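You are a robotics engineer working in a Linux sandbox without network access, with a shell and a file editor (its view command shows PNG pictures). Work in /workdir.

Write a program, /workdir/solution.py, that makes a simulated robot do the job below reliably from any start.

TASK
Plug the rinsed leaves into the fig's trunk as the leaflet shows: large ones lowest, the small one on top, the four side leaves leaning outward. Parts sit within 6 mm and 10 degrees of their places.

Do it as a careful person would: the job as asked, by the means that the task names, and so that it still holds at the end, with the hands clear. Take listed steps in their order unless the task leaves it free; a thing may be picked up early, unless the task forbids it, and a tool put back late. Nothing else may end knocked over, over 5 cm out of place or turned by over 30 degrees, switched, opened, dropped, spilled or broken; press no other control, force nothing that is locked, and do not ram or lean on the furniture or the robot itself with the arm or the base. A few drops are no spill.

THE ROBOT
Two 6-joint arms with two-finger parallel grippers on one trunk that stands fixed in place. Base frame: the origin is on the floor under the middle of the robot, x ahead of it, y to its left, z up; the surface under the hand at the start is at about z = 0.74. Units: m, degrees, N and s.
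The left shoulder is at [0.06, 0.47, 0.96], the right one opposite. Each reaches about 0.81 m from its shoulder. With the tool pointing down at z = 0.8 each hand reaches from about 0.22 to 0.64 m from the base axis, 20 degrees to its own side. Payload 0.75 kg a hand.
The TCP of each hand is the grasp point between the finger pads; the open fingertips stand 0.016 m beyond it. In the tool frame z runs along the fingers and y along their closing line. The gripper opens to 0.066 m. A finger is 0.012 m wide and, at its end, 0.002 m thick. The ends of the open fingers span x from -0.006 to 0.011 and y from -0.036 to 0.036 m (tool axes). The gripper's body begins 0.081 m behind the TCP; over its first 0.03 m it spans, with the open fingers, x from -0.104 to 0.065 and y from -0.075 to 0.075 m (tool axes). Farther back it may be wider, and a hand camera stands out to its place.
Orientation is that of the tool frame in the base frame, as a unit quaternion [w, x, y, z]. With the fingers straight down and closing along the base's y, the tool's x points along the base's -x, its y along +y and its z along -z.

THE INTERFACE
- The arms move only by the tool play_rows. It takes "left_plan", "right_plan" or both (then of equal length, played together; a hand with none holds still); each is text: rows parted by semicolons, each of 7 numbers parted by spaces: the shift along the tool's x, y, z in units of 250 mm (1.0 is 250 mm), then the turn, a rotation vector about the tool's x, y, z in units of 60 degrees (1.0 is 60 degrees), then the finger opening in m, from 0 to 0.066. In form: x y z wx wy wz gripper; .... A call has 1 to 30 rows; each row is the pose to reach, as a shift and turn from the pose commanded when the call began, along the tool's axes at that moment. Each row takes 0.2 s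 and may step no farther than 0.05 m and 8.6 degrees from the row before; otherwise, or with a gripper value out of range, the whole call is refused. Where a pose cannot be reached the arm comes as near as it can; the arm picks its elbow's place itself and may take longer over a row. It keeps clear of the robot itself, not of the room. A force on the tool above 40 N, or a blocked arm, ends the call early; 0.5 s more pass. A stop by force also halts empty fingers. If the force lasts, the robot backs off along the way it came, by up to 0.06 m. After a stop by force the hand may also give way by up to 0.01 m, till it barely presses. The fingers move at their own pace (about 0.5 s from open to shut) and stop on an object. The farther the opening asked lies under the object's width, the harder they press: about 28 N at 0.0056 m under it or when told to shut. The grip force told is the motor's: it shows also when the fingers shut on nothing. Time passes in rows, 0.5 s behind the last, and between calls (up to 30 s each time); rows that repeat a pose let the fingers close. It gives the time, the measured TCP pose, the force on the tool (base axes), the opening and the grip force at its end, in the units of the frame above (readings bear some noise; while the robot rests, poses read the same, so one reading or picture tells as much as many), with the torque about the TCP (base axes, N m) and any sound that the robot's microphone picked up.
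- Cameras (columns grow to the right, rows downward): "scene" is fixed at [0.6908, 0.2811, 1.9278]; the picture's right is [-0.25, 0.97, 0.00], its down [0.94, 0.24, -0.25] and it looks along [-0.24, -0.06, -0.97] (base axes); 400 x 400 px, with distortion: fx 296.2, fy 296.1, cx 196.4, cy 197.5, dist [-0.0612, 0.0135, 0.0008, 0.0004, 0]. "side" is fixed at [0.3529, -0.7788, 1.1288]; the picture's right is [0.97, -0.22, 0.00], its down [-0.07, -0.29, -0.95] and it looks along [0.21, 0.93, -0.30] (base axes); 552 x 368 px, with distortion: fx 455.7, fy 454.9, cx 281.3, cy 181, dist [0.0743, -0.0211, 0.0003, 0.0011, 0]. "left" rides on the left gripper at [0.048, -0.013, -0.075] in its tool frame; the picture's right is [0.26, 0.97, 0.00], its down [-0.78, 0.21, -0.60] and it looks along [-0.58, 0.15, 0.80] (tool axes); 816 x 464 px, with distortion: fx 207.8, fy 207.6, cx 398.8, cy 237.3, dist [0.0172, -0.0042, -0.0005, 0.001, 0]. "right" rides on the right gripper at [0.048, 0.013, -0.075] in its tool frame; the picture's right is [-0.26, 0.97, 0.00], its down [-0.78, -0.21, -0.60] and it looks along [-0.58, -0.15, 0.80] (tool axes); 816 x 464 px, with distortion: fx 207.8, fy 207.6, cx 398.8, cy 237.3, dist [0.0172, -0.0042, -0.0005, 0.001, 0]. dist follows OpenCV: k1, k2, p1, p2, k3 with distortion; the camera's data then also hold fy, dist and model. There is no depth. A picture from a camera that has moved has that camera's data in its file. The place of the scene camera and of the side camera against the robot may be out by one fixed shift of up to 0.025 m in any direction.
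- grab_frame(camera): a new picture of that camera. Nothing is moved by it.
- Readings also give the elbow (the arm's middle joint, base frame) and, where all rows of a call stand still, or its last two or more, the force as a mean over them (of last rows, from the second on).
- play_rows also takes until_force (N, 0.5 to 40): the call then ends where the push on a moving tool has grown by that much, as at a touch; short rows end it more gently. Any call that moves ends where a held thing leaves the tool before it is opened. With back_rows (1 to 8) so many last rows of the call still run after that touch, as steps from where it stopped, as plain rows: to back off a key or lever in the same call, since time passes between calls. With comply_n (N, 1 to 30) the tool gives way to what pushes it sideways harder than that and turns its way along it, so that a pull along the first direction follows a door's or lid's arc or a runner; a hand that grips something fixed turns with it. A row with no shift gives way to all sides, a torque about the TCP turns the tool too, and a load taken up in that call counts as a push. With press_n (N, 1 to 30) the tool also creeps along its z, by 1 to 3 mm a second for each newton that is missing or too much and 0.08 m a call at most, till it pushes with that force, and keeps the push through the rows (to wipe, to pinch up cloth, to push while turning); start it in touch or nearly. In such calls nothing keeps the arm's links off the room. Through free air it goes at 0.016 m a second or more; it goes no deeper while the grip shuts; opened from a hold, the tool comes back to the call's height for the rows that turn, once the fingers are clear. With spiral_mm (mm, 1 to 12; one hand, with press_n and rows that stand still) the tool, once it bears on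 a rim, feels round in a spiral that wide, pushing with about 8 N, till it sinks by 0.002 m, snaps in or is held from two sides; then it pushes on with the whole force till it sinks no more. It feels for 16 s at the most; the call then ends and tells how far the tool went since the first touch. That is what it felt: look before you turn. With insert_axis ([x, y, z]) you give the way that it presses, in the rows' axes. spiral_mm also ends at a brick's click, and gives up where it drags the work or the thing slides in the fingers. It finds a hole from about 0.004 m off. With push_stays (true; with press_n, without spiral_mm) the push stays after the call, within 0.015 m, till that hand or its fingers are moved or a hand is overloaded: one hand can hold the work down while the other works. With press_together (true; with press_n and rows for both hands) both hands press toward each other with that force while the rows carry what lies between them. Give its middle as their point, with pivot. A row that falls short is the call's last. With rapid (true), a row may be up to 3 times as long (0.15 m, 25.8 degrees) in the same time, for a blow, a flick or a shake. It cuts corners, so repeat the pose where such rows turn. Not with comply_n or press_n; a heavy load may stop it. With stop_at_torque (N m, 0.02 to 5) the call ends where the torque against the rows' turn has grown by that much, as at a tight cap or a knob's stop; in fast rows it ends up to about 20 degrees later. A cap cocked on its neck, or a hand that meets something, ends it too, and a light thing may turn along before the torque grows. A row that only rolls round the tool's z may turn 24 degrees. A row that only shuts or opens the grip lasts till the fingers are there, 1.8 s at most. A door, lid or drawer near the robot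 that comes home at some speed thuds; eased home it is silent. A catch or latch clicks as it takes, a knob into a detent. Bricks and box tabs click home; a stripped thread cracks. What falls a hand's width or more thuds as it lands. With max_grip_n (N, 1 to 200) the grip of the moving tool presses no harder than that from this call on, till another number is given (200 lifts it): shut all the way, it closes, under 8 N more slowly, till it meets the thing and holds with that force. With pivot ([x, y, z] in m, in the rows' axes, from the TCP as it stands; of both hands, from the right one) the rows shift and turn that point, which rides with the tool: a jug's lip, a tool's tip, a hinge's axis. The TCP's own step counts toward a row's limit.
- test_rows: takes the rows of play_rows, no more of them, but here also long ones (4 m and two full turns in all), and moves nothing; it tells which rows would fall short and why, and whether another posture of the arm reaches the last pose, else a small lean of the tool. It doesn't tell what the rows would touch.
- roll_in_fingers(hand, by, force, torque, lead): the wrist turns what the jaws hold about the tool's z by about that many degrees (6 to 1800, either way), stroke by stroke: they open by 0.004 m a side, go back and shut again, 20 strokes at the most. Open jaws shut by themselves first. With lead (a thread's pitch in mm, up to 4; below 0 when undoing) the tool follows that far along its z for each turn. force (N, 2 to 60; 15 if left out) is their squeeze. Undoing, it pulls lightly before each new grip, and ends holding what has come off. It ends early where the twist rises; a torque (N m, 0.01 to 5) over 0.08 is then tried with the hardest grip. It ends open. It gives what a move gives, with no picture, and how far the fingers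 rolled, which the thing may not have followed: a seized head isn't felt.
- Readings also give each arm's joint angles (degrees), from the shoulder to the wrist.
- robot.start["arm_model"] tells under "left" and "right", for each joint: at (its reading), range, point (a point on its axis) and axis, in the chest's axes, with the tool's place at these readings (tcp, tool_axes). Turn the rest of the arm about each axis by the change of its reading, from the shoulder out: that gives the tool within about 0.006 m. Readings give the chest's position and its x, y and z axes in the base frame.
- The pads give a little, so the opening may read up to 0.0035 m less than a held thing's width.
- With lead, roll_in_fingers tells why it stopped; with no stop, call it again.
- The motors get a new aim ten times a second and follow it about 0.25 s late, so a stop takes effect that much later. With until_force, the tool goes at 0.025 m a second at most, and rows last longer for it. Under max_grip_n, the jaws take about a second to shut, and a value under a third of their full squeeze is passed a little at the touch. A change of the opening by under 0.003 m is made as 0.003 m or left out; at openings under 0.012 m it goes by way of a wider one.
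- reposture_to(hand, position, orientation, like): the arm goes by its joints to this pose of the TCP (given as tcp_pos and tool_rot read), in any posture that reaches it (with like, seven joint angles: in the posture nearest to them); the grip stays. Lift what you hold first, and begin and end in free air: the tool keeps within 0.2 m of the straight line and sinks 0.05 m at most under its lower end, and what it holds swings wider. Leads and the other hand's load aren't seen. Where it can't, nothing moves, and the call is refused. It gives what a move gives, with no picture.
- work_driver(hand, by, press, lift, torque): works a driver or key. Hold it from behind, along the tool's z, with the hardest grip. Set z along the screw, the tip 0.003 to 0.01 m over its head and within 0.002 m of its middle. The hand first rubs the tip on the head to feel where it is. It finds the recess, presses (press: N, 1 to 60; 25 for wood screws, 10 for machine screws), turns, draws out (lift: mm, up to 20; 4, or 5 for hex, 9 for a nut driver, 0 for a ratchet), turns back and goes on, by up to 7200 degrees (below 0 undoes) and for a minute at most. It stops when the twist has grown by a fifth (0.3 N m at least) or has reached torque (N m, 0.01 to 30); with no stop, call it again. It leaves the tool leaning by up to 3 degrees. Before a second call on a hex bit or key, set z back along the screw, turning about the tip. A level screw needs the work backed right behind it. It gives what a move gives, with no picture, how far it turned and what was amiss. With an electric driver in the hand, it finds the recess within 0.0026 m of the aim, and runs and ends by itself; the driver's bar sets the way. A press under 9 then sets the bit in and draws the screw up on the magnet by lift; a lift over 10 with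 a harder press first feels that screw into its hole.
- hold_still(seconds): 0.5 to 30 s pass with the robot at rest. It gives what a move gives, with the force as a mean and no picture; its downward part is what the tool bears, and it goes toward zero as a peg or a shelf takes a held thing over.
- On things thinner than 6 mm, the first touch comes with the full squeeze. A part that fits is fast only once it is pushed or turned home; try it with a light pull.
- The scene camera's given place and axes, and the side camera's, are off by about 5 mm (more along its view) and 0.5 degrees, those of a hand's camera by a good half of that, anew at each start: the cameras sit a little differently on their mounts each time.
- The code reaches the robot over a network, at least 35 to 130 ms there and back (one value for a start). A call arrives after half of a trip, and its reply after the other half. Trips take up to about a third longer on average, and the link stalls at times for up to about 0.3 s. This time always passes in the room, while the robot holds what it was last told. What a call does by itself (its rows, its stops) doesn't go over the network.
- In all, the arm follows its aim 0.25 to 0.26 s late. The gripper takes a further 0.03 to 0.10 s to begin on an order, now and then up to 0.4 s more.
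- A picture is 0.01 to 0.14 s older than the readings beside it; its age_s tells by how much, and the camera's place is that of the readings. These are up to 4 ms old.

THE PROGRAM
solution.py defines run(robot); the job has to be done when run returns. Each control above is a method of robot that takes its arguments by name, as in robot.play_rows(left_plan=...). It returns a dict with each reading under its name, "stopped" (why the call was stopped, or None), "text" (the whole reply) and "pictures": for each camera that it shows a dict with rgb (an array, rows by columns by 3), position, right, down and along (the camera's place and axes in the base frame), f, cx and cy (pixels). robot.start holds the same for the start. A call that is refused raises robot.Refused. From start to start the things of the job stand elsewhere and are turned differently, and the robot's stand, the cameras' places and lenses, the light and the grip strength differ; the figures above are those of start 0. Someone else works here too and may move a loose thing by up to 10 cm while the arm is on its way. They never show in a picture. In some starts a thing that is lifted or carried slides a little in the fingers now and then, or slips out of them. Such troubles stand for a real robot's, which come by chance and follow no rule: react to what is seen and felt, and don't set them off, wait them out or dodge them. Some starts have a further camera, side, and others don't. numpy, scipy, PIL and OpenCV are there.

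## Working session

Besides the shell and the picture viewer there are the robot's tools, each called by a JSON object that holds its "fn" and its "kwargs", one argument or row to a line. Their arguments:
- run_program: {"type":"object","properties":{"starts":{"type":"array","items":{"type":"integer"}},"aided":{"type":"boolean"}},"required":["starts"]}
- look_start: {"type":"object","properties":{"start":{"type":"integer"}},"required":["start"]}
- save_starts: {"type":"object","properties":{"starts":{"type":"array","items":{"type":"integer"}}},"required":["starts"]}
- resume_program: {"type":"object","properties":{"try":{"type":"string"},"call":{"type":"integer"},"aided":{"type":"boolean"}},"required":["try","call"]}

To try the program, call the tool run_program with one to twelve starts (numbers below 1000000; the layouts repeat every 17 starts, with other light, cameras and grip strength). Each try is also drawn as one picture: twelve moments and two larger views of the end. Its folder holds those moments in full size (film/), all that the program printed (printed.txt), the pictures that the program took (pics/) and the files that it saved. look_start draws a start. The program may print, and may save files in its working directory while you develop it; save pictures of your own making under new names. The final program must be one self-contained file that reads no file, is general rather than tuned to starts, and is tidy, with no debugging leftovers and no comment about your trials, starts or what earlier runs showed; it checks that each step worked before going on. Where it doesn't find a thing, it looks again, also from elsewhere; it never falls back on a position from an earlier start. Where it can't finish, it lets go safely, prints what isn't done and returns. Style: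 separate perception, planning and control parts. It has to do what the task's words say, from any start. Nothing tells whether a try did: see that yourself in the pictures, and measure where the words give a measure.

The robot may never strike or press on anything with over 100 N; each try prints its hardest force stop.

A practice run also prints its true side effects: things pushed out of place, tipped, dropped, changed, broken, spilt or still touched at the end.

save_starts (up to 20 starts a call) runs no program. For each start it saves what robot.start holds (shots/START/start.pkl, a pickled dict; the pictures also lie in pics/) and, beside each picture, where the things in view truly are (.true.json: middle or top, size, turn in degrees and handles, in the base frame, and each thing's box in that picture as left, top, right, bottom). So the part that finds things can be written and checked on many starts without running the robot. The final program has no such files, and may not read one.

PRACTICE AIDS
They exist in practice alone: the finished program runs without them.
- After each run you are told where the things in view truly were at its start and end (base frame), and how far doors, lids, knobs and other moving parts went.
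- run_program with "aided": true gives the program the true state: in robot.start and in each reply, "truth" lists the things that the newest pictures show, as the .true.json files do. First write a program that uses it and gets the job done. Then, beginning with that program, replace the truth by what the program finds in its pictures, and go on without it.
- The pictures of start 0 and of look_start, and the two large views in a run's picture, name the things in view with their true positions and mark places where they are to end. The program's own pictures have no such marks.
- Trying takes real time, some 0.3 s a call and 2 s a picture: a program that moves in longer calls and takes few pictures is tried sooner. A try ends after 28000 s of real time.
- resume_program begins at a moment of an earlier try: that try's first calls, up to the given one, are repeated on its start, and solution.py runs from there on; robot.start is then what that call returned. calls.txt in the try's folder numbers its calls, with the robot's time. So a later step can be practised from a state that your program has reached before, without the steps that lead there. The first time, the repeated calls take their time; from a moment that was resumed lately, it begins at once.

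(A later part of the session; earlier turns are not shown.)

```bash
cd /workdir; wc -l src/*.py; cat src/g_work.py
```

```text
  168 src/a_geom.py
  177 src/b_models.py
  195 src/c_vision.py
  315 src/d_world.py
  430 src/e_plan.py
  145 src/f_arm.py
  526 src/g_work.py
 1956 total


# ==================================================================== control: the job

class Worker:
    """Does the job step by step, and checks each step with the cameras and the fingers."""

    MOST_STEPS, MOST_TRIES = 50, 12  # in all, and for one thing

    def __init__(self, robot):
        self.robot, self.world = robot, World()
        self.arms, self.mounts = {}, {}
        self.tries = collections.Counter()  # for each thing
        self.setbacks = 0  # failed steps in a row in which no leaf was taken up or lost
        for name, camera in self.world.cameras.items():
            T = Picture(robot.start["pictures"][name]).pose
            if name in HANDS:
                self.arms[name] = Arm(robot, name, self.world, self.arms)
                self.mounts[name] = inv(tool_pose(robot.start, name)) @ T
                self.world.place(camera, self.world.hands[name], self.mounts[name], spread(3, 0.4))
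            else:
                self.world.place(camera, None, T, spread(15, 0.6))

    # ---------------------------------------------------------------- looking

    def picture(self, name):
        picture = Picture(self.robot.grab_frame(camera=name)["pictures"][name])
        if name in HANDS:
            self.arms[name].sharpen(picture.pose @ inv(self.mounts[name]), 0.2 * DEG)
            for body in (self.world.hands[name], *self.world.riders(self.world.hands[name])):
                self.world.loosen(body, spread(0.2, 0.15))
        return picture

    def look(self, name, *bodies, **terms):
        """Corrects the estimates of the bodies by a new picture. Returns those that it showed."""
        picture = self.picture(name)
        return [body for body in bodies if self.world.fit(name, picture, body, **terms)]

    def watch(self, names, *bodies, **terms):
        """Looks at the bodies with these cameras; each must show in one of them, and the first must show something."""
        hands, seen = self.world.hands, []
        for name in names:
            others = [hands[other] for other in names if other != name and self.world.pot not in bodies]
            if not (seen := seen + self.look(name, *bodies, *others, **terms)):
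                break
        for body in bodies:
            if body not in seen:
                raise Trouble(f"the {body.name} is not where it was expected")

    def view(self, name, points, nearest, **wishes):
        """Brings an empty hand to where its camera sees these points. Returns whether there is such a place."""
        world, arm = self.world, self.arms[name]
        if world.riders(arm.hand) or (T := plan_view(world, name, points, nearest, **wishes)) is None:
            return False
        if path := Room(world, name, WIDE).route(arm.q, arm.posture(T)):
            arm.follow(path, 30 * MM, WIDE)
        return bool(path)

    def check_hold(self, leaf):
        """Looks how a leaf sits in the fingers, since it may have slid on the way."""
        name = self.world.holder(leaf)
        if self.world.fit(name, picture := self.picture(name), leaf, 0.55) is False or not self.arms[name].holds():
            self.world.seek_in_hand(name, picture, leaf)

    def set_up(self):
        """Finds out from its own fingers how each camera sits, and brings the hands out of the way."""
        for name, arm in self.arms.items():
            for opening in (WIDE, NARROW):
                arm.grip(opening)
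                self.look(name, arm.hand, least=0.5)
        waiting = list(HANDS)
        for shift in np.array([[0, 0, 0], [0, 0, 0], [0, 0, 50], [40, 0, 0], [40, 0, 80]]) * MM:
            for name in list(waiting):
                with contextlib.suppress(Trouble):
                    self.arms[name].reposture(pose(shift) @ rest_pose(name))
                    waiting.remove(name)
        if waiting:
            raise Trouble(f"the {waiting[0]} arm cannot take up its working posture")

    def survey(self):
        """Checks that the pot and the blocks are where they were, and seeks them where they are not."""
        world, picture = self.world, self.picture("scene")
        bodies = [world.pot] + [block for block in world.blocks if block not in world.lost or world.riders(block)]
        missing = [body for body in bodies if body in world.lost or world.fit("scene", picture, body, 0.55) is False]
        if missing and any([self.rest(name) for name in HANDS]):
            picture = self.picture("scene")
        for body in missing:
            if body not in world.lost and world.fit("scene", picture, body, 0.55):
                continue
            needed = body is world.pot or world.riders(body)
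            if not world.seek("scene", picture, body, [[0.5, 0]], [0.27, 0.5]) and needed:
                self.search(body)
        if np.isinf(world.limit):
            world.limit = max(body.pose[0, 3] for body in bodies) + 0.13
            middle = np.mean([block.pose[1, 3] for block in world.blocks])
            for leaf in world.leaves:
                leaf.hand = "left" if leaf.parent.pose[1, 3] > middle else "right"

    def search(self, body, spots=()):
        """Seeks a lost thing with the hand cameras: first at these spots, then all over the table."""
        world, fallen = self.world, body in self.world.leaves
        for x, y, *_ in [*spots, *itertools.product((0.45, 0.28, 0.6), (0, 0.2, -0.2, 0.38, -0.38))]:
            patch = corners([x, y, TABLE + 15 * MM], [40 * MM, 40 * MM, 0])
            try:
                for name in HANDS if y > 0 else HANDS[::-1]:
                    if self.view(name, patch, 0.19 if fallen else 0.36, pitches=(45, 85)):
                        picture = self.picture(name)
                        centres, reach = (world.greenery(name, picture)[1][:4], 0.04) if fallen else ([[x, y]], 0.13)
                        if world.seek(name, picture, body, centres, [reach, reach]):
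                            return
                        self.rest(name)
                        break
            except Trouble:
                self.recover()
        raise Trouble(f"the {body.name} is nowhere to be seen")

    def find_fallen(self, leaf):
        """Finds a fallen leaf roughly from above, and then exactly with a hand camera that sees it from the side."""
        world, picture = self.world, self.picture("scene")
        world.lose(leaf)
        spots = world.greenery("scene", picture)[1]
        if world.seek("scene", picture, leaf, spots[:12], [0.04, 0.04]):
            rough, points = leaf.pose, apply(leaf.pose, np.r_[[-UP * PEG], midrib_of(leaf.size, [0, 0.5, 1])[0] * MM])
            world.lose(leaf)
            for name in (HANDS if rough[1, 3] > 0 else HANDS[::-1]) * 2:
                if self.view(name, points, 0.18, pitches=(35, 85), across=unit(points[-1] - points[0])):
                    if world.seek(name, self.picture(name), leaf, [points[2]], [0.03, 0.03], [rough]):
                        return
                    self.rest(name)
        self.search(leaf, spots[:3])

    # ---------------------------------------------------------------- moving

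    def travel(self, name, T, opening=None):
        """Moves a hand through free air; the other hand makes way if it has to."""
        arm, other = self.arms[name], other_hand(name)
        goal = arm.posture(T)
        for last_try in (False, True):
            room = Room(self.world, name, opening)
            path = room.route(arm.q, goal) if room.clearance(goal) > (MM if last_try else 12 * MM) else None
            if path:
                return arm.follow(path, 30 * MM, opening)
            if not last_try and not self.world.riders(self.world.hands[other]):
                self.rest(other)
        raise Trouble(f"there is no free way for the {name} arm")

    def rest(self, name):
        """Brings a hand out of the way. Returns whether it had to move."""
        arm = self.arms[name]
        if np.less(gap(arm.hand.pose, rest_pose(name)), (40 * MM, 15 * DEG)).all():
            return False
        path = Room(self.world, name).route(arm.q, arm.posture(rest_pose(name)))
        if not path:
            raise Trouble(f"there is no free way back for the {name} arm")
        arm.follow(path, 30 * MM)
        return True

    def take(self, name, body, G, opening, cameras, landmark):
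        """Brings the fingers round a body at the grip G, guided by pictures of a landmark, and shuts them."""
        arm = self.arms[name]
        self.travel(name, backed(body.pose @ G, STANDOFF), opening)
        for way in (35 * MM, 16 * MM, 0):
            self.watch(cameras, landmark, least=0.5 if way > 20 * MM else 0.4, afar=way > 20 * MM)
            arm.glide(backed(body.pose @ G, way))
            arm.settle(backed(body.pose @ G, way), PAD, spread(2, 2.5))
        for _ in range(3):
            self.watch(cameras, landmark, least=0.3)
            if not arm.settle(body.pose @ G, PAD, spread(1.3, 1.8)):
                break
        arm.grip(0)
        if not arm.holds():
            self.let_go(name, opening)
            if body in self.world.leaves and not self.world.holder(body) and not self.look(name, body, least=0.5):
                self.world.lose(body)
            raise Trouble(f"the {name} hand missed the {body.name}")
        self.world.place(body, arm.hand, inv(arm.hand.pose) @ body.pose, spread(1.5, 3))

    def let_go(self, name, opening):
        """Opens the fingers and draws the hand back; it also rises where that leaves it more room."""
        arm = self.arms[name]
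        start = arm.hand.pose
        arm.grip(opening)
        arm.glide(backed(start, 25 * MM), 6 * MM)
        room, ends = Room(self.world, name), [raised(backed(start, STANDOFF), rise * MM) for rise in (0, 16, 32)]
        arm.glide(max(ends, key=lambda T: min(room.least([T]), arm.hand.ease([T]), 15 * MM)))

    def withdraw(self, name):
        """Gets a hand out of wherever a failed step has left it."""
        world, arm = self.world, self.arms[name]
        for leaf in world.riders(arm.hand):
            if not arm.holds(0.8 * MM):
                world.lose(leaf)
        if not world.riders(arm.hand) and arm.asked < NARROW:
            arm.grip(NARROW)
        room, T = Room(world, name), arm.hand.pose
        if room.least([T]) < 15 * MM:
            ways = [[backed(T, way * MM) for way in (8, 20, 35, 60)], [raised(T, way * MM) for way in (8, 20, 30, 45)],
                    [raised(T, 20 * MM), *(backed(raised(T, 30 * MM), way * MM) for way in (0, 20, 60))]]
            ways = [way for way in ways if arm.hand.ease(way) > 0]
            for goal in max(ways, key=lambda way: sum(min(room.least([T]), 10 * MM) for T in way), default=[])[1::2]:
                arm.glide(goal, 6 * MM, free=False)
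        with contextlib.suppress(Trouble):
            self.rest(name)
        if gap(arm.hand.pose, rest_pose(name))[0] < 0.1:
            arm.reposture(rest_pose(name))

    def recover(self):
        """Brings both hands clear after a failed step, and trusts the arms' readings less than before."""
        for hand in self.world.hands.values():
            self.world.loosen(hand.parent, World.JOINT_ERROR)
        for name in sorted(HANDS, key=lambda name: len(self.world.riders(self.world.hands[name]))) * 2:
            with contextlib.suppress(Trouble):
                self.withdraw(name)

    # ---------------------------------------------------------------- the steps of the job

    def carry_pot(self, holds, goal):
        """Takes the pot by its top socket, and carries it just clear of the table to the goal."""
        world, pot = self.world, self.world.pot
        _, (_, name, G) = plan_carrying(world, holds, goal)
        arm = self.arms[name]
        self.rest(other_hand(name))
        self.take(name, pot, G, AJAR, [name], pot)
        world.mark_home()
        try:
            arm.skim(goal @ inv(pot.local))
        finally:
            world.stand(pot, pot.pose, 6, 4)
            self.let_go(name, AJAR)
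        self.watch([name], pot, least=0.5)

    def bring_pot_near(self, waiting):
        """Carries the pot, if need be, to where the arms reach the sockets of these leaves, or of the first few."""
        world, pot = self.world, self.world.pot
        for leaves in (waiting[:count] for count in range(len(waiting), 0, -1)):
            if (present := workability(world, leaves, pot.pose)) > 0.4:
                return
            holds = pot_holds(world)
            merit, goal = plan_workplace(world, leaves, holds)
            if merit > (0.5 if leaves[1:] else max(present, 0)):
                return self.carry_pot(holds, goal)

    def draw(self, leaf, G):
        """Draws a leaf out of its block with this grip."""
        world, name, arm, block, hole = self.world, leaf.hand, self.arms[leaf.hand], leaf.parent, leaf.local
        self.take(name, leaf, G, NARROW + 4 * MM, [name], block)
        start = arm.hand.pose
        arm.glide(raised(start, PEG + 15 * MM), 5 * MM)
        picture = self.picture(name)
        world.fit(name, picture, leaf)
        if world.fit(name, picture, block) is False and arm.holds():
            arm.glide(start, 4 * MM, free=False)
            world.place(leaf, block, hole, spread(0, 0))
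            world.stand(block, block.pose, 8, 8)
            self.let_go(name, NARROW + 4 * MM)
            raise Trouble(f"the {leaf.name} did not come out of its hole")

    def pick_up(self, leaf):
        """Picks a leaf up from wherever it lies, with either hand; one that lies badly is shoved elsewhere first."""
        world = self.world
        if not leaf.parent:
            self.find_fallen(leaf)
        merit, option = plan_picking(world, leaf)
        if not leaf.parent and (merit < 0.1 or self.setbacks >= 3) and (shove := plan_shoving(world, leaf))[0] > 0:
            return self.shove(leaf, *shove[1][1:])
        if merit <= 0:
            raise Trouble(f"the {leaf.name} lies out of reach")
        _, name, G, plugger = option
        self.take(name, leaf, G, NARROW + 4 * MM, [name], leaf)
        leaf.hand = plugger
        self.arms[name].glide(raised(self.arms[name].hand.pose, 50 * MM), 6 * MM)
        world.loosen(leaf, spread(2, 8))
        self.check_hold(leaf)

    def shove(self, leaf, name, T, way):
        """Shoves a leaf along the table with the fingertips."""
        arm = self.arms[name]
        self.travel(name, raised(T, STANDOFF), NARROW)
        self.look(name, leaf, least=0.5)
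        self.world.lose(leaf)
        arm.glide(T, 6 * MM, free=False)
        arm.glide(pose(way) @ T, 5 * MM, free=False)
        arm.glide(raised(pose(way) @ T, STANDOFF))
        self.rest(name)

    def lay_down(self, leaf):
        """Lays a leaf on the table, or lets go of it where it is if there is no way there."""
        world, name = self.world, self.world.holder(leaf)
        with contextlib.suppress(Trouble):
            merit, T = plan_laying(world, leaf)
            if merit > 0:
                self.travel(name, raised(T, STANDOFF))
                self.arms[name].glide(T)
        world.place(leaf, None, leaf.pose, spread(10, 20))
        with contextlib.suppress(Trouble):
            self.arms[name].grip(AJAR)

    def hand_over(self, leaf, grips):
        """Passes a leaf to the other hand, which takes it with one of these grips unless it has slid on the way."""
        taker = other_hand(giver := self.world.holder(leaf))
        if not grips:
            self.lay_down(leaf)
            raise Trouble(f"the grip on the {leaf.name} left no room for the other hand")
        merit, option = plan_meeting(self.world, leaf, giver, grips)
        if merit <= 0:
            raise Trouble(f"there is no room to pass the {leaf.name} from hand to hand")
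        self.travel(giver, option[0] @ inv(leaf.local))
        self.check_hold(leaf)
        if gap(option[0], leaf.pose)[1] > 20 * DEG or not sharing(leaf, [option[1]]):
            return
        self.take(taker, leaf, option[1], NARROW + 2 * MM, [taker, giver], leaf)
        self.let_go(giver, NARROW + 4 * MM)
        self.watch([taker, giver], leaf)

    def regrip(self, leaf, seats):
        """Passes a leaf to and fro until the hand that is to plug it in has a grip that serves. Returns the seat."""
        world, pot = self.world, self.world.pot
        for _ in range(8):
            if world.holder(leaf) != leaf.hand:
                wanted = [(merit, G) for merit, G in plugging_grips(leaf.size) if sharing(leaf, [G])]
                merit, option = plan_plugging(world, leaf, seats, pot.pose, wanted, []) if wanted else (0, None)
                self.hand_over(leaf, [option[2]] if merit > 0 else sharing(leaf, [G for _, G in DRAWING_GRIPS]))
                continue
            seat = max(seats, key=lambda seat: grip_merit(world, leaf, seat))
            if grip_merit(world, leaf, seat) > 0.2:
                return seat
            self.hand_over(leaf, sharing(leaf, PEG_GRIPS[0]) or sharing(leaf, PEG_GRIPS[1]))
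        raise Trouble(f"no grip on the {leaf.name} serves for plugging it in")

    def line_up(self, leaf, seat):
        """Carries a leaf over its socket and has the other hand watch. Returns the cameras that see the socket."""
        world, pot, name, helper = self.world, self.world.pot, leaf.hand, other_hand(leaf.hand)
        planned = leaf.local
        self.travel(name, plugging_poses(pot.pose @ seat @ inv(planned))[0])
        for way, rise in ((25 * MM, 12 * MM), (0, 8 * MM)):
            self.watch([name], pot, least=0.5, afar=way > 0)
            self.check_hold(leaf)
            if np.greater(gap(planned, leaf.local), (3 * MM, 6 * DEG)).any() and grip_merit(world, leaf, seat) <= 0:
                raise Trouble(f"the {leaf.name} has slid in the fingers")
            self.arms[name].glide(backed(raised(pot.pose @ seat @ inv(leaf.local), PEG + rise), way))
        mouth = apply(pot.pose @ seat, corners([0, 0, 4 * MM], [3 * MM, 3 * MM, 10 * MM]))
        across = unit(mouth.mean(0) - world.cameras[name].pose[:3, 3])
        helped = any(self.view(helper, mouth, nearest, across=across) for nearest in (0.12, 0.12, 0.18, 0.18, 0.24))
        return [name, helper] if helped else [name]

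    def enter(self, leaf, seat, cameras):
        """Dips the peg into the socket and pushes it home; after misses it aims off against them, and in a spiral."""
        world, pot, arm = self.world, self.world.pot, self.arms[leaf.hand]

        def tip():
            return apply(inv(pot.pose @ seat) @ leaf.pose, -UP * PEG)

        bias = np.zeros(3)
        for misses in range(9):
            spiral = rot(UP * misses * 137 * DEG) @ AHEAD * max(misses - 2, 0) ** 0.5 * MM
            for _ in range(3):
                self.watch(cameras, pot, leaf)
                point = apply(leaf.local, -UP * PEG)
                aim = pot.pose @ seat @ pose(bias + spiral + UP * PEG) @ inv(leaf.local)
                poised = arm.dipped(arm.posture(aim), point, -np.clip(tip()[2], 3 * MM, 4.5 * MM))
                if not arm.settle(arm.hand.links(poised)[0], point, spread([0.75, 0.75, 2.5], 3)):
                    break
            arm.follow([arm.dipped(arm.q, point, tip()[2] + 7 * MM)], 3 * MM, free=False)
            world.loosen(pot, spread([1, 1, 0.1], 0.4))
            world.loosen(leaf, spread(0.4, 1.5))
            self.watch(cameras, pot, leaf)
            bias = np.clip(0.7 * bias - 0.5 * (tip() - spiral), -1.5 * MM, 1.5 * MM) * [1, 1, 0]
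            if tip()[2] < -1.5 * MM and length(tip()[:2]) < 2.5 * MM:
                self.push_home(leaf, seat)
                world.loosen(pot, spread([1, 1, 0.1], 1))
                for name in cameras:
                    self.look(name, pot, leaf)
                if tip()[2] < -0.4 * PEG and length(tip()[:2]) < 5 * MM:
                    return
            arm.follow([arm.dipped(arm.q, point, tip()[2] - 5 * MM)], 5 * MM, free=False)
        raise Trouble(f"the peg of the {leaf.name} does not find its socket")

    def push_home(self, leaf, seat):
        """Pushes a peg down into its socket, harder if it does not go all the way."""
        arm, goal = self.arms[leaf.hand], self.world.pot.pose @ seat @ inv(leaf.local)
        for push in (3, 8, 14):
            arm.glide(raised(goal, -push * MM), 3 * MM, free=False)
            if arm.hand.pose[2, 3] < goal[2, 3] + 1.2 * MM:
                break
        arm.glide(arm.hand.pose)

    def release(self, leaf, seat, cameras):
        """Lets go of a leaf that is in its socket, and looks how it sits."""
        world, pot = self.world, self.world.pot
        world.place(leaf, pot, seat, spread([0.4, 0.4, 3], 3))
        world.stand(pot, pot.pose, 2, 2)
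        self.let_go(leaf.hand, NARROW)
        if not [name for name in cameras if leaf in self.look(name, pot, leaf, least=0.5)]:
            self.inspect([leaf])

    def inspect(self, leaves):
        """Looks at leaves on the trunk from up to three places each; one that shows from none of them has fallen."""
        world, pot = self.world, self.world.pot
        for leaf in leaves:
            points = apply(leaf.pose, leaf.shape.cloud[::40])
            for name in (leaf.hand, other_hand(leaf.hand), leaf.hand):
                if self.view(name, points, 0.18) and leaf in self.look(name, pot, leaf, least=0.5):
                    break
            else:
                if not self.look("scene", leaf, least=0.5):
                    world.lose(leaf)

    def plant(self, leaf):
        """Does what is still needed to get a leaf into its socket."""
        world, pot = self.world, self.world.pot
        if leaf.parent is pot:
            seat = world.seat_of(leaf)
            merit, option = plan_plugging(world, leaf, [seat], pot.pose, away=[])
            if merit <= 0:
                raise Trouble(f"the {leaf.name} sits badly and is out of reach")
            self.take(leaf.hand, leaf, option[2], NARROW, [leaf.hand], pot)
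            self.push_home(leaf, seat)
            return self.release(leaf, seat, [leaf.hand])
        if not leaf.parent:
            return self.pick_up(leaf)
        waiting = [leaf] + [other for other in self.pending() if other is not leaf and other.parent is not pot]
        self.bring_pot_near(waiting)
        merit, seats = plan_seats(world, [other for other in waiting if other.size == leaf.size], pot.pose)
        seats = seats[:1] if seats[1:] and merit > 0.2 else free_seats(world, leaf.size)
        if leaf.parent in world.blocks:
            merit, option = plan_drawing(world, leaf, pot.pose, seats)
            if merit <= 0:
                return self.pick_up(leaf)
            self.draw(leaf, option[1])
        seat = self.regrip(leaf, seats)
        cameras = self.line_up(leaf, seat)
        self.enter(leaf, seat, cameras)
        self.release(leaf, seat, cameras)

    def push_pot(self, name, T, way):
        """Pushes the pot along the table, cradled between the tips of the open fingers."""
        world, pot, arm = self.world, self.world.pot, self.arms[name]
        held = inv(pot.pose) @ T
        self.rest(other_hand(name))
        self.travel(name, backed(T, STANDOFF), WIDE)
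        for distance in (30 * MM, 8 * MM):
            self.watch([name], pot, least=0.5, afar=distance > 20 * MM)
            arm.glide(backed(pot.pose @ held, distance))
        start = arm.hand.pose
        try:
            arm.glide(pose(way) @ pot.pose @ held, 5 * MM, free=False)
        finally:
            world.stand(pot, pose(arm.hand.pose[:3, 3] - start[:3, 3] - unit(way) * 8 * MM) @ pot.pose, 6, 8)
        arm.glide(backed(arm.hand.pose, STANDOFF))
        self.watch([name], pot, least=0.5)

    def put_pot_back(self):
        """Pushes the pot toward its first place; it is carried where it has to be turned, or where pushing fails."""
        world = self.world
        if astray(world.pot.pose, world.home())[1] < 15 * DEG and self.setbacks % 3 < 2 and (push := plan_push(world)):
            return self.push_pot(*push)
        holds = pot_holds(world)
        merit, goal = plan_workplace(world, [], holds)
        if merit <= 0:
            raise Trouble("the pot can be neither pushed nor carried back")
        self.carry_pot(holds, goal)

    def undone(self):
        return [leaf for leaf in self.world.leaves if not self.world.is_seated(leaf)]

    def pending(self):
        return [leaf for leaf in self.undone() if self.tries[leaf] < self.MOST_TRIES]

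    def pot_is_back(self):
        return np.less(astray(self.world.pot.pose, self.world.home()), (40 * MM, 22 * DEG)).all()

    def advance(self):
        """Does the next step of the job. Returns whether nothing was left to do."""
        world = self.world
        self.survey()
        held = world.held()
        if held and (held not in self.pending() or self.setbacks >= 3):
            self.lay_down(held)
            self.recover()
        elif self.pending():
            leaf = held or self.pending()[0]
            self.tries[leaf] += 1
            self.plant(leaf)
        elif not self.pot_is_back() and self.tries[world.pot] < self.MOST_TRIES:
            self.tries[world.pot] += 1
            self.put_pot_back()
        else:
            for name in HANDS:
                self.rest(name)
            seen = self.look("scene", *world.riders(world.pot), least=0.5)
            self.inspect([leaf for leaf in world.riders(world.pot) if leaf not in seen or leaf in self.undone()])
            return not self.pending()
        return False

    def leave(self):
        """Lays down whatever is still in a hand, and brings the hands clear."""
        for leaf in filter(self.world.holder, self.world.leaves):
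            self.lay_down(leaf)
        self.recover()

    def work(self):
        self.set_up()
        for _ in range(self.MOST_STEPS):
            held = self.world.held()
            try:
                if self.advance():
                    return
                self.setbacks = 0
            except (Trouble, ValueError) as trouble:
                print(f"Trying again: {trouble}.")
                self.recover()
                self.setbacks = self.setbacks + 1 if self.world.held() is held else 0


def run(robot):
    worker = Worker(robot)
    try:
        worker.work()
    except Trouble as trouble:
        print(f"Giving up: {trouble}.")
    finally:
        worker.leave()
        for leaf in worker.undone():
            print(f"Not done: the {leaf.name} is not plugged in.")
        if not worker.pot_is_back():
            print("Not done: the pot is not back at its place.")
```

```bash
cd /workdir; cat src/d_world.py
```

```text
# ==================================================================== perception: where everything is

def spread(shift, turn):
    """Six standard deviations, from millimetres and degrees."""
    return np.r_[np.broadcast_to(shift, 3) * MM, np.broadcast_to(turn, 3) * DEG]


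def on_table(T):
    return upright([*T[:2, 3], TABLE], heading(T))


def slipped(T, swing, roll=0, slide=0):
    """The pose T of a held leaf after it has swung about the pads, and rolled and slid along its stem (degrees, mm)."""
    return pose(PAD, rot(LEFT * swing * DEG)) @ pose(-PAD) @ T @ upright(-UP * slide * MM, roll * DEG)


class Body:
    """A thing or a frame, with its estimated pose on its parent; without a parent it is in the base frame."""

    def __init__(self, name, shape=None):
        self.name, self.shape = name, shape
        self.parent, self.local, self.slot = None, np.eye(4), None

    @property
    def pose(self):
        return self.parent.pose @ self.local if self.parent else self.local

    def lineage(self):
        return [self] + (self.parent.lineage() if self.parent else [])

    def basis(self):
        return np.eye(6)

    def shift(self, step):
        self.local = self.local @ nudge(step)


class Linkage(Body):
    """The end of an arm; what is unknown about it are the errors of its joints' readings."""

    def __init__(self, name):
        super().__init__(name + " arm")
        self.chain, self.readings, self.errors = Chain(name), None, np.zeros(6)

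    def basis(self):
        return self.chain.jacobian(self.readings + self.errors)

    def shift(self, step):
        self.errors = self.errors + step
        self.local = self.chain.tool(self.readings + self.errors)


class Hand(Body):
    """A gripper on its linkage. Postures are in terms of the joints' readings, poses are true ones."""

    def joints(self, T):
        q = self.parent.chain.joints(T @ inv(self.local))
        return None if q is None else q - self.parent.errors

    def links(self, q):
        """The hand's pose, the elbow and the wrist in a posture."""
        T, _, points = self.parent.chain.links(q + self.parent.errors)
        return T @ self.local, points[2], points[3]

    def ease(self, poses):
        """1 if the arm passes through these poses with ease; under 0 if it cannot."""
        ease, last = 1, None
        for q in map(self.joints, poses):
            ease = min(ease, self.parent.chain.leeway(q) / (8 * DEG))
            if ease <= 0 or last is not None and np.abs(q - last).max() > 60 * DEG:
                return -1
            last = q
        return ease


class World:
    """The poses of all things, hands and cameras, kept in one Kalman filter and corrected by pictures."""

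    FLOOR = np.diag(spread(0.12, 0.1) ** 2)
    JOINT_ERROR = np.array([0.6, 0.8, 0.8, 1.5, 1.5, 2.5]) * DEG

    def __init__(self):
        self.bodies, self.covariance = [], np.zeros((0, 0))
        self.cameras = {name: self.add(Body(name + " camera")) for name in ("scene", *HANDS)}
        self.hands = {name: self.add(Hand(name + " hand")) for name in HANDS}
        for name, hand in self.hands.items():
            linkage = self.add(Linkage(name))
            self.loosen(linkage, self.JOINT_ERROR)
            self.place(hand, linkage, np.eye(4), spread(2, 1.5))
        self.pot = self.add(Body("pot", pot_shape()))
        self.blocks, self.leaves = [], []
        for name, (half_length, holes) in BLOCKS.items():
            self.blocks.append(self.add(Body(name, block_shape(half_length))))
            for size, hole in holes.items():
                leaf = self.add(Body(f"{size} leaf of the {name}", leaf_shape(size)))
                leaf.size, leaf.parent = size, self.blocks[-1]
                leaf.local = pose([0, hole * MM, BLOCK_TOP], rot(LEFT * 2 * DEG))
                self.leaves.append(leaf)
        self.leaves.sort(key=lambda leaf: list(SEATS).index(leaf.size))
        self.lost = {self.pot, *self.blocks}
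        self.limit = np.inf  # how far ahead the hands may go; the leaflet stands beyond
        self.mark = None  # the pot's first pose, in the frame of the scene camera

    def add(self, body):
        body.slot = slice(len(self.covariance), len(self.covariance) + 6)
        self.bodies.append(body)
        self.covariance = np.pad(self.covariance, (0, 6))
        return body

    def loosen(self, body, deviations, frame=np.eye(4)):
        """Makes a body's estimate less certain; the deviations apply in a frame that is given in the body's own."""
        self.covariance[body.slot, body.slot] += adjoint(frame) @ np.diag(deviations ** 2) @ adjoint(frame).T

    def place(self, body, parent, local, deviations, frame=np.eye(4)):
        """Gives a body a fresh estimate on a parent."""
        body.parent, body.local = parent, local
        self.covariance[body.slot] = self.covariance[:, body.slot] = 0
        self.loosen(body, deviations, frame)

    def note_arm(self, name, readings, opening):
        """Follows an arm's readings; its errors drift as its posture changes."""
        hand = self.hands[name]
        linkage = hand.parent
        if linkage.readings is not None:
            way = np.sqrt(min(length(readings - linkage.readings) / (90 * DEG), 1))
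            self.loosen(linkage, self.JOINT_ERROR * 0.5 * way)
            self.loosen(hand, spread(2, 0.8) * way)
        linkage.readings, hand.shape = readings, hand_shape(round(opening, 4))
        linkage.shift(0)

    def riders(self, body):
        return [leaf for leaf in self.leaves if leaf.parent is body]

    def holder(self, leaf):
        return next((name for name, hand in self.hands.items() if leaf.parent is hand), None)

    def held(self):
        return next(filter(self.holder, self.leaves), None)

    def mark_home(self):
        self.mark = inv(self.cameras["scene"].pose) @ self.pot.pose if self.mark is None else self.mark

    def home(self):
        """Where the pot stood before it was carried off."""
        return on_table(self.pot.pose if self.mark is None else self.cameras["scene"].pose @ self.mark)

    def seat_of(self, leaf):
        return min(SEATS[leaf.size], key=lambda seat: gap(seat, inv(self.pot.pose) @ leaf.pose)[1])

    def is_seated(self, leaf):
        shift, turn = gap(self.seat_of(leaf), leaf.local)
        return leaf.parent is self.pot and shift < 3.5 * MM and turn < 8 * DEG

    def lose(self, leaf):
        self.place(leaf, None, leaf.pose, spread(50, 30))
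        self.lost.add(leaf)

    def things(self, without=()):
        return [b for b in self.bodies if b.shape and b not in without and not self.lost.intersection(b.lineage())]

    def scenery(self, frame, bodies):
        return Shape.union([body.shape.moved(inv(frame) @ body.pose) for body in bodies])

    def ensemble(self, name, body):
        """A body with the leaves that a camera takes as part of it. From near, the pot's leaves wobble too much."""
        return [body] + (self.riders(body) if body in self.blocks or name == "scene" else [])

    def relation(self, body, frame):
        """How the body's pose in a frame depends on the filter's state, and its covariance."""
        slopes = np.zeros((6, len(self.covariance)))
        for sign, links in ((1, body.lineage()), (-1, frame.lineage())):
            for link in links:
                slopes[:, link.slot] += sign * adjoint(inv(body.pose) @ link.pose) @ link.basis()
        return slopes, slopes @ self.covariance @ slopes.T + self.FLOOR

    def match(self, name, picture, body):
        """The step that lays a body's outline on the picture, its covariance, support and length; None if hidden."""
        camera, parts = self.cameras[name], self.ensemble(name, body)
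        shape, screens = self.scenery(body.pose, parts), self.scenery(camera.pose, self.things(parts))
        T, prior = inv(camera.pose) @ body.pose, self.relation(body, camera)[1]
        if (outline := Outline(picture, T, shape, screens, most=150)).count < 15:
            return None
        step = outline.search(T, prior)
        if (outline := Outline(picture, T @ nudge(step), shape, screens)).count < 15:
            return None
        return *outline.refine(T, prior, step), outline.count

    def doubts(self, body, afar):
        """What may have befallen a body unseen: its new pose and deviations, and the gain in fit needed as proof."""
        T, own = body.local, np.eye(4)
        if self.holder(body):
            yield T, [], 0.03
            for swing in (0, 28, -28):
                slid = slipped(T, swing)
                play = [(spread([4, 0.4, 4], [1.5, 12, 1.5]), inv(slid) @ pose(PAD)), (spread(0, [0, 0, 4]), own)]
                yield slid, play, 0.15 if swing else 0.1
        elif body.parent is self.pot:
            yield T, [(spread([0.5, 0.5, 5], 4), own)], 0.12
        elif body.parent:
            yield T, [], 0.12
        elif body in self.leaves:
            yield T, [(spread(4, 10), own)], 0.12
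        else:
            for shift, turn, lead in [(6, 4, 0.06), (25, 8, 0.06)] if afar else [(6, 4, 0.12)]:
                yield T, [(spread([shift, shift, 0.3], [0.3, 0.3, turn]), own)], lead

    def fit(self, name, picture, body, least=0.4, afar=False):
        """Corrects the estimates by the body's outline. Returns whether it was there; None if it is hidden.

        A camera that comes from afar also reckons with the body having been moved in the meantime.
        """
        if not (match := self.match(name, picture, body)):
            return None
        expected, leeway = body.pose, 18 * MM + np.sqrt(np.trace(self.covariance[body.slot, body.slot][:2, :2]))
        before = best = self.covariance, body.local
        for local, play, lead in list(self.doubts(body, afar)):
            if (bar := max(match[2] + lead, 0.6)) < 0.95:
                self.covariance, body.local = before[0].copy(), local
                for deviations, frame in play:
                    self.loosen(body, deviations, frame)
                if name in HANDS:
                    self.loosen(self.hands[name], spread(2, 1))
                if (wider := self.match(name, picture, body)) and wider[2] > bar:
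                    match, best = wider, (self.covariance, body.local)
        self.covariance, body.local = best
        step, posterior, support, _ = match
        slopes, prior = self.relation(body, self.cameras[name])
        if support < least or step @ np.linalg.solve(prior, step) > 40:
            self.covariance, body.local = before
            return False
        gain = self.covariance @ slopes.T @ np.linalg.inv(prior)
        self.covariance = self.covariance - gain @ (prior - posterior) @ gain.T
        self.covariance = (self.covariance + self.covariance.T) / 2
        for other in self.bodies:
            other.shift(gain[other.slot] @ step)
        return bool(not afar or body.parent or gap(expected, body.pose)[0] < leeway)

    def seek_in_hand(self, name, picture, leaf):
        """Searches for a held leaf that has slid far in the fingers. Returns whether it was found."""
        def suppose(T):
            self.place(leaf, leaf.parent, T, spread([4, 1, 4], [4, 12, 4]), inv(T) @ pose(PAD))
            self.loosen(leaf, spread(0, [0, 0, 12]))
            *_, support, count = self.match(name, picture, leaf) or (0, 0)
            return support * count / (count + 20)

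        before = self.covariance.copy(), leaf.local
        ways = itertools.product(range(-84, 85, 28), range(-50, 51, 25), (-10, 0, 10, 20))
        guesses = [slipped(leaf.local, *way) for way in ways]
        suppose(max(guesses, key=suppose))
        if not (found := self.fit(name, picture, leaf, 0.75)):
            self.covariance, leaf.local = before
        return bool(found)

    def stand(self, body, T, shift, turn):
        """Gives a body a fresh estimate at rest on the table; the deviations are in millimetres and degrees."""
        if body in self.leaves:
            middle = pose(apply(T, body.shape.cloud.mean(0)))
            self.place(body, None, T, spread([shift, shift, 7], turn), inv(T) @ middle)
        else:
            self.place(body, None, on_table(T), spread([shift, shift, 0.5], [0.3, 0.3, turn]))

    def greenery(self, name, picture):
        """The points over the table at which a picture shows green that no known thing explains, and their clusters."""
        view = self.cameras[name].pose
        points = np.mgrid[0.1:self.limit - 0.02:5 * MM, -0.55:0.55:5 * MM, 0:1][..., 0].T + UP * (TABLE + 15 * MM)
        seen = apply(inv(view), points)
        pixels = picture.pixels(seen)
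        green = np.all((pixels > 0) & (pixels < picture.size), -1) & (seen[..., 2] > 50 * MM)
        green[green] = picture.foliage(picture.colours(pixels)[green])
        green[green] = np.isinf(self.scenery(view, self.things()).hits(np.zeros(3), seen[green]).min(1))
        density = cv2.GaussianBlur(green + RANDOM.uniform(0, 0.01, green.shape), (0, 0), 3)
        peaks = (density == cv2.dilate(density, np.ones((15, 15)))) & (density > 0.15)
        return points[green], list(points[peaks][np.argsort(-density[peaks])])

    def guesses(self, name, picture, body, centre, reach):
        """The few poses on the table about a centre that best lay a body's outline on a picture."""
        view, shape = inv(self.cameras[name].pose), self.scenery(body.pose, self.ensemble(name, body))
        centre, leaf = np.r_[centre[:2], TABLE], body in self.leaves
        pitch = max(2 * length(apply(view, centre)) / picture.focal[0], 4 * MM * leaf)
        grid = np.mgrid[-reach[0]:reach[0]:pitch, -reach[1]:reach[1]:pitch, 0:1].reshape(3, -1).T
        turned = [upright([0, 0, 0], yaw * DEG) for yaw in range(0, 360, 10)]
        rests = lying_poses(body.size, 600, 12 * DEG) if leaf else turned
        scored, kept = [], []
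        for T in (pose(centre) @ rest for rest in rests):
            if (outline := Outline(picture, view @ T, shape, most=60)).count >= 15:
                seen = apply(view @ T, outline.points) + (grid @ view[:3, :3].T)[:, None]
                scores = outline.scores(seen, outline.project(view @ T)[1], 2.5) - 0.1 * length(grid)
                scored += [(scores[k], pose(grid[k]) @ T) for k in np.argsort(-scores)[:12]]
        for _, T in sorted(scored, key=lambda entry: -entry[0]):
            if len(kept) < (14 if leaf else 8) and not any(np.less(gap(T, t), (25 * MM, 25 * DEG)).all() for t in kept):
                kept.append(T)
        return kept

    def seek(self, name, picture, body, centres, reach, hints=()):
        """Searches the table about these centres for a body that is turned any way. Returns whether it was found."""
        def merit(T):
            self.stand(body, T, 12, 10)
            step, _, support, _ = self.match(name, picture, body) or (np.zeros(6), None, 0, 0)
            shape = body.shape.moved(T @ nudge(step))
            near = green[length(green - shape.cloud.mean(0)) < 75 * MM]
            return support + 0.5 * np.isfinite(shape.hits(eye, near).min(1)).sum() / (len(near) + 10), T @ nudge(step)

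        self.lost.add(body)
        last, eye, fallen = body.pose, self.cameras[name].pose[:3, 3], body in self.leaves
        green = self.greenery(name, picture)[0] if fallen else np.zeros((0, 3))
        guesses = [T for centre in centres for T in self.guesses(name, picture, body, centre, reach)]
        if checked := [merit(T) for T in [*hints, *guesses]]:
            self.stand(body, max(checked, key=lambda entry: entry[0])[1], 25, 10)
            if self.fit(name, picture, body, 0.68 if fallen else 0.52):
                self.lost.discard(body)
                return True
        self.place(body, None, last, spread(50, 30))
        return False
```

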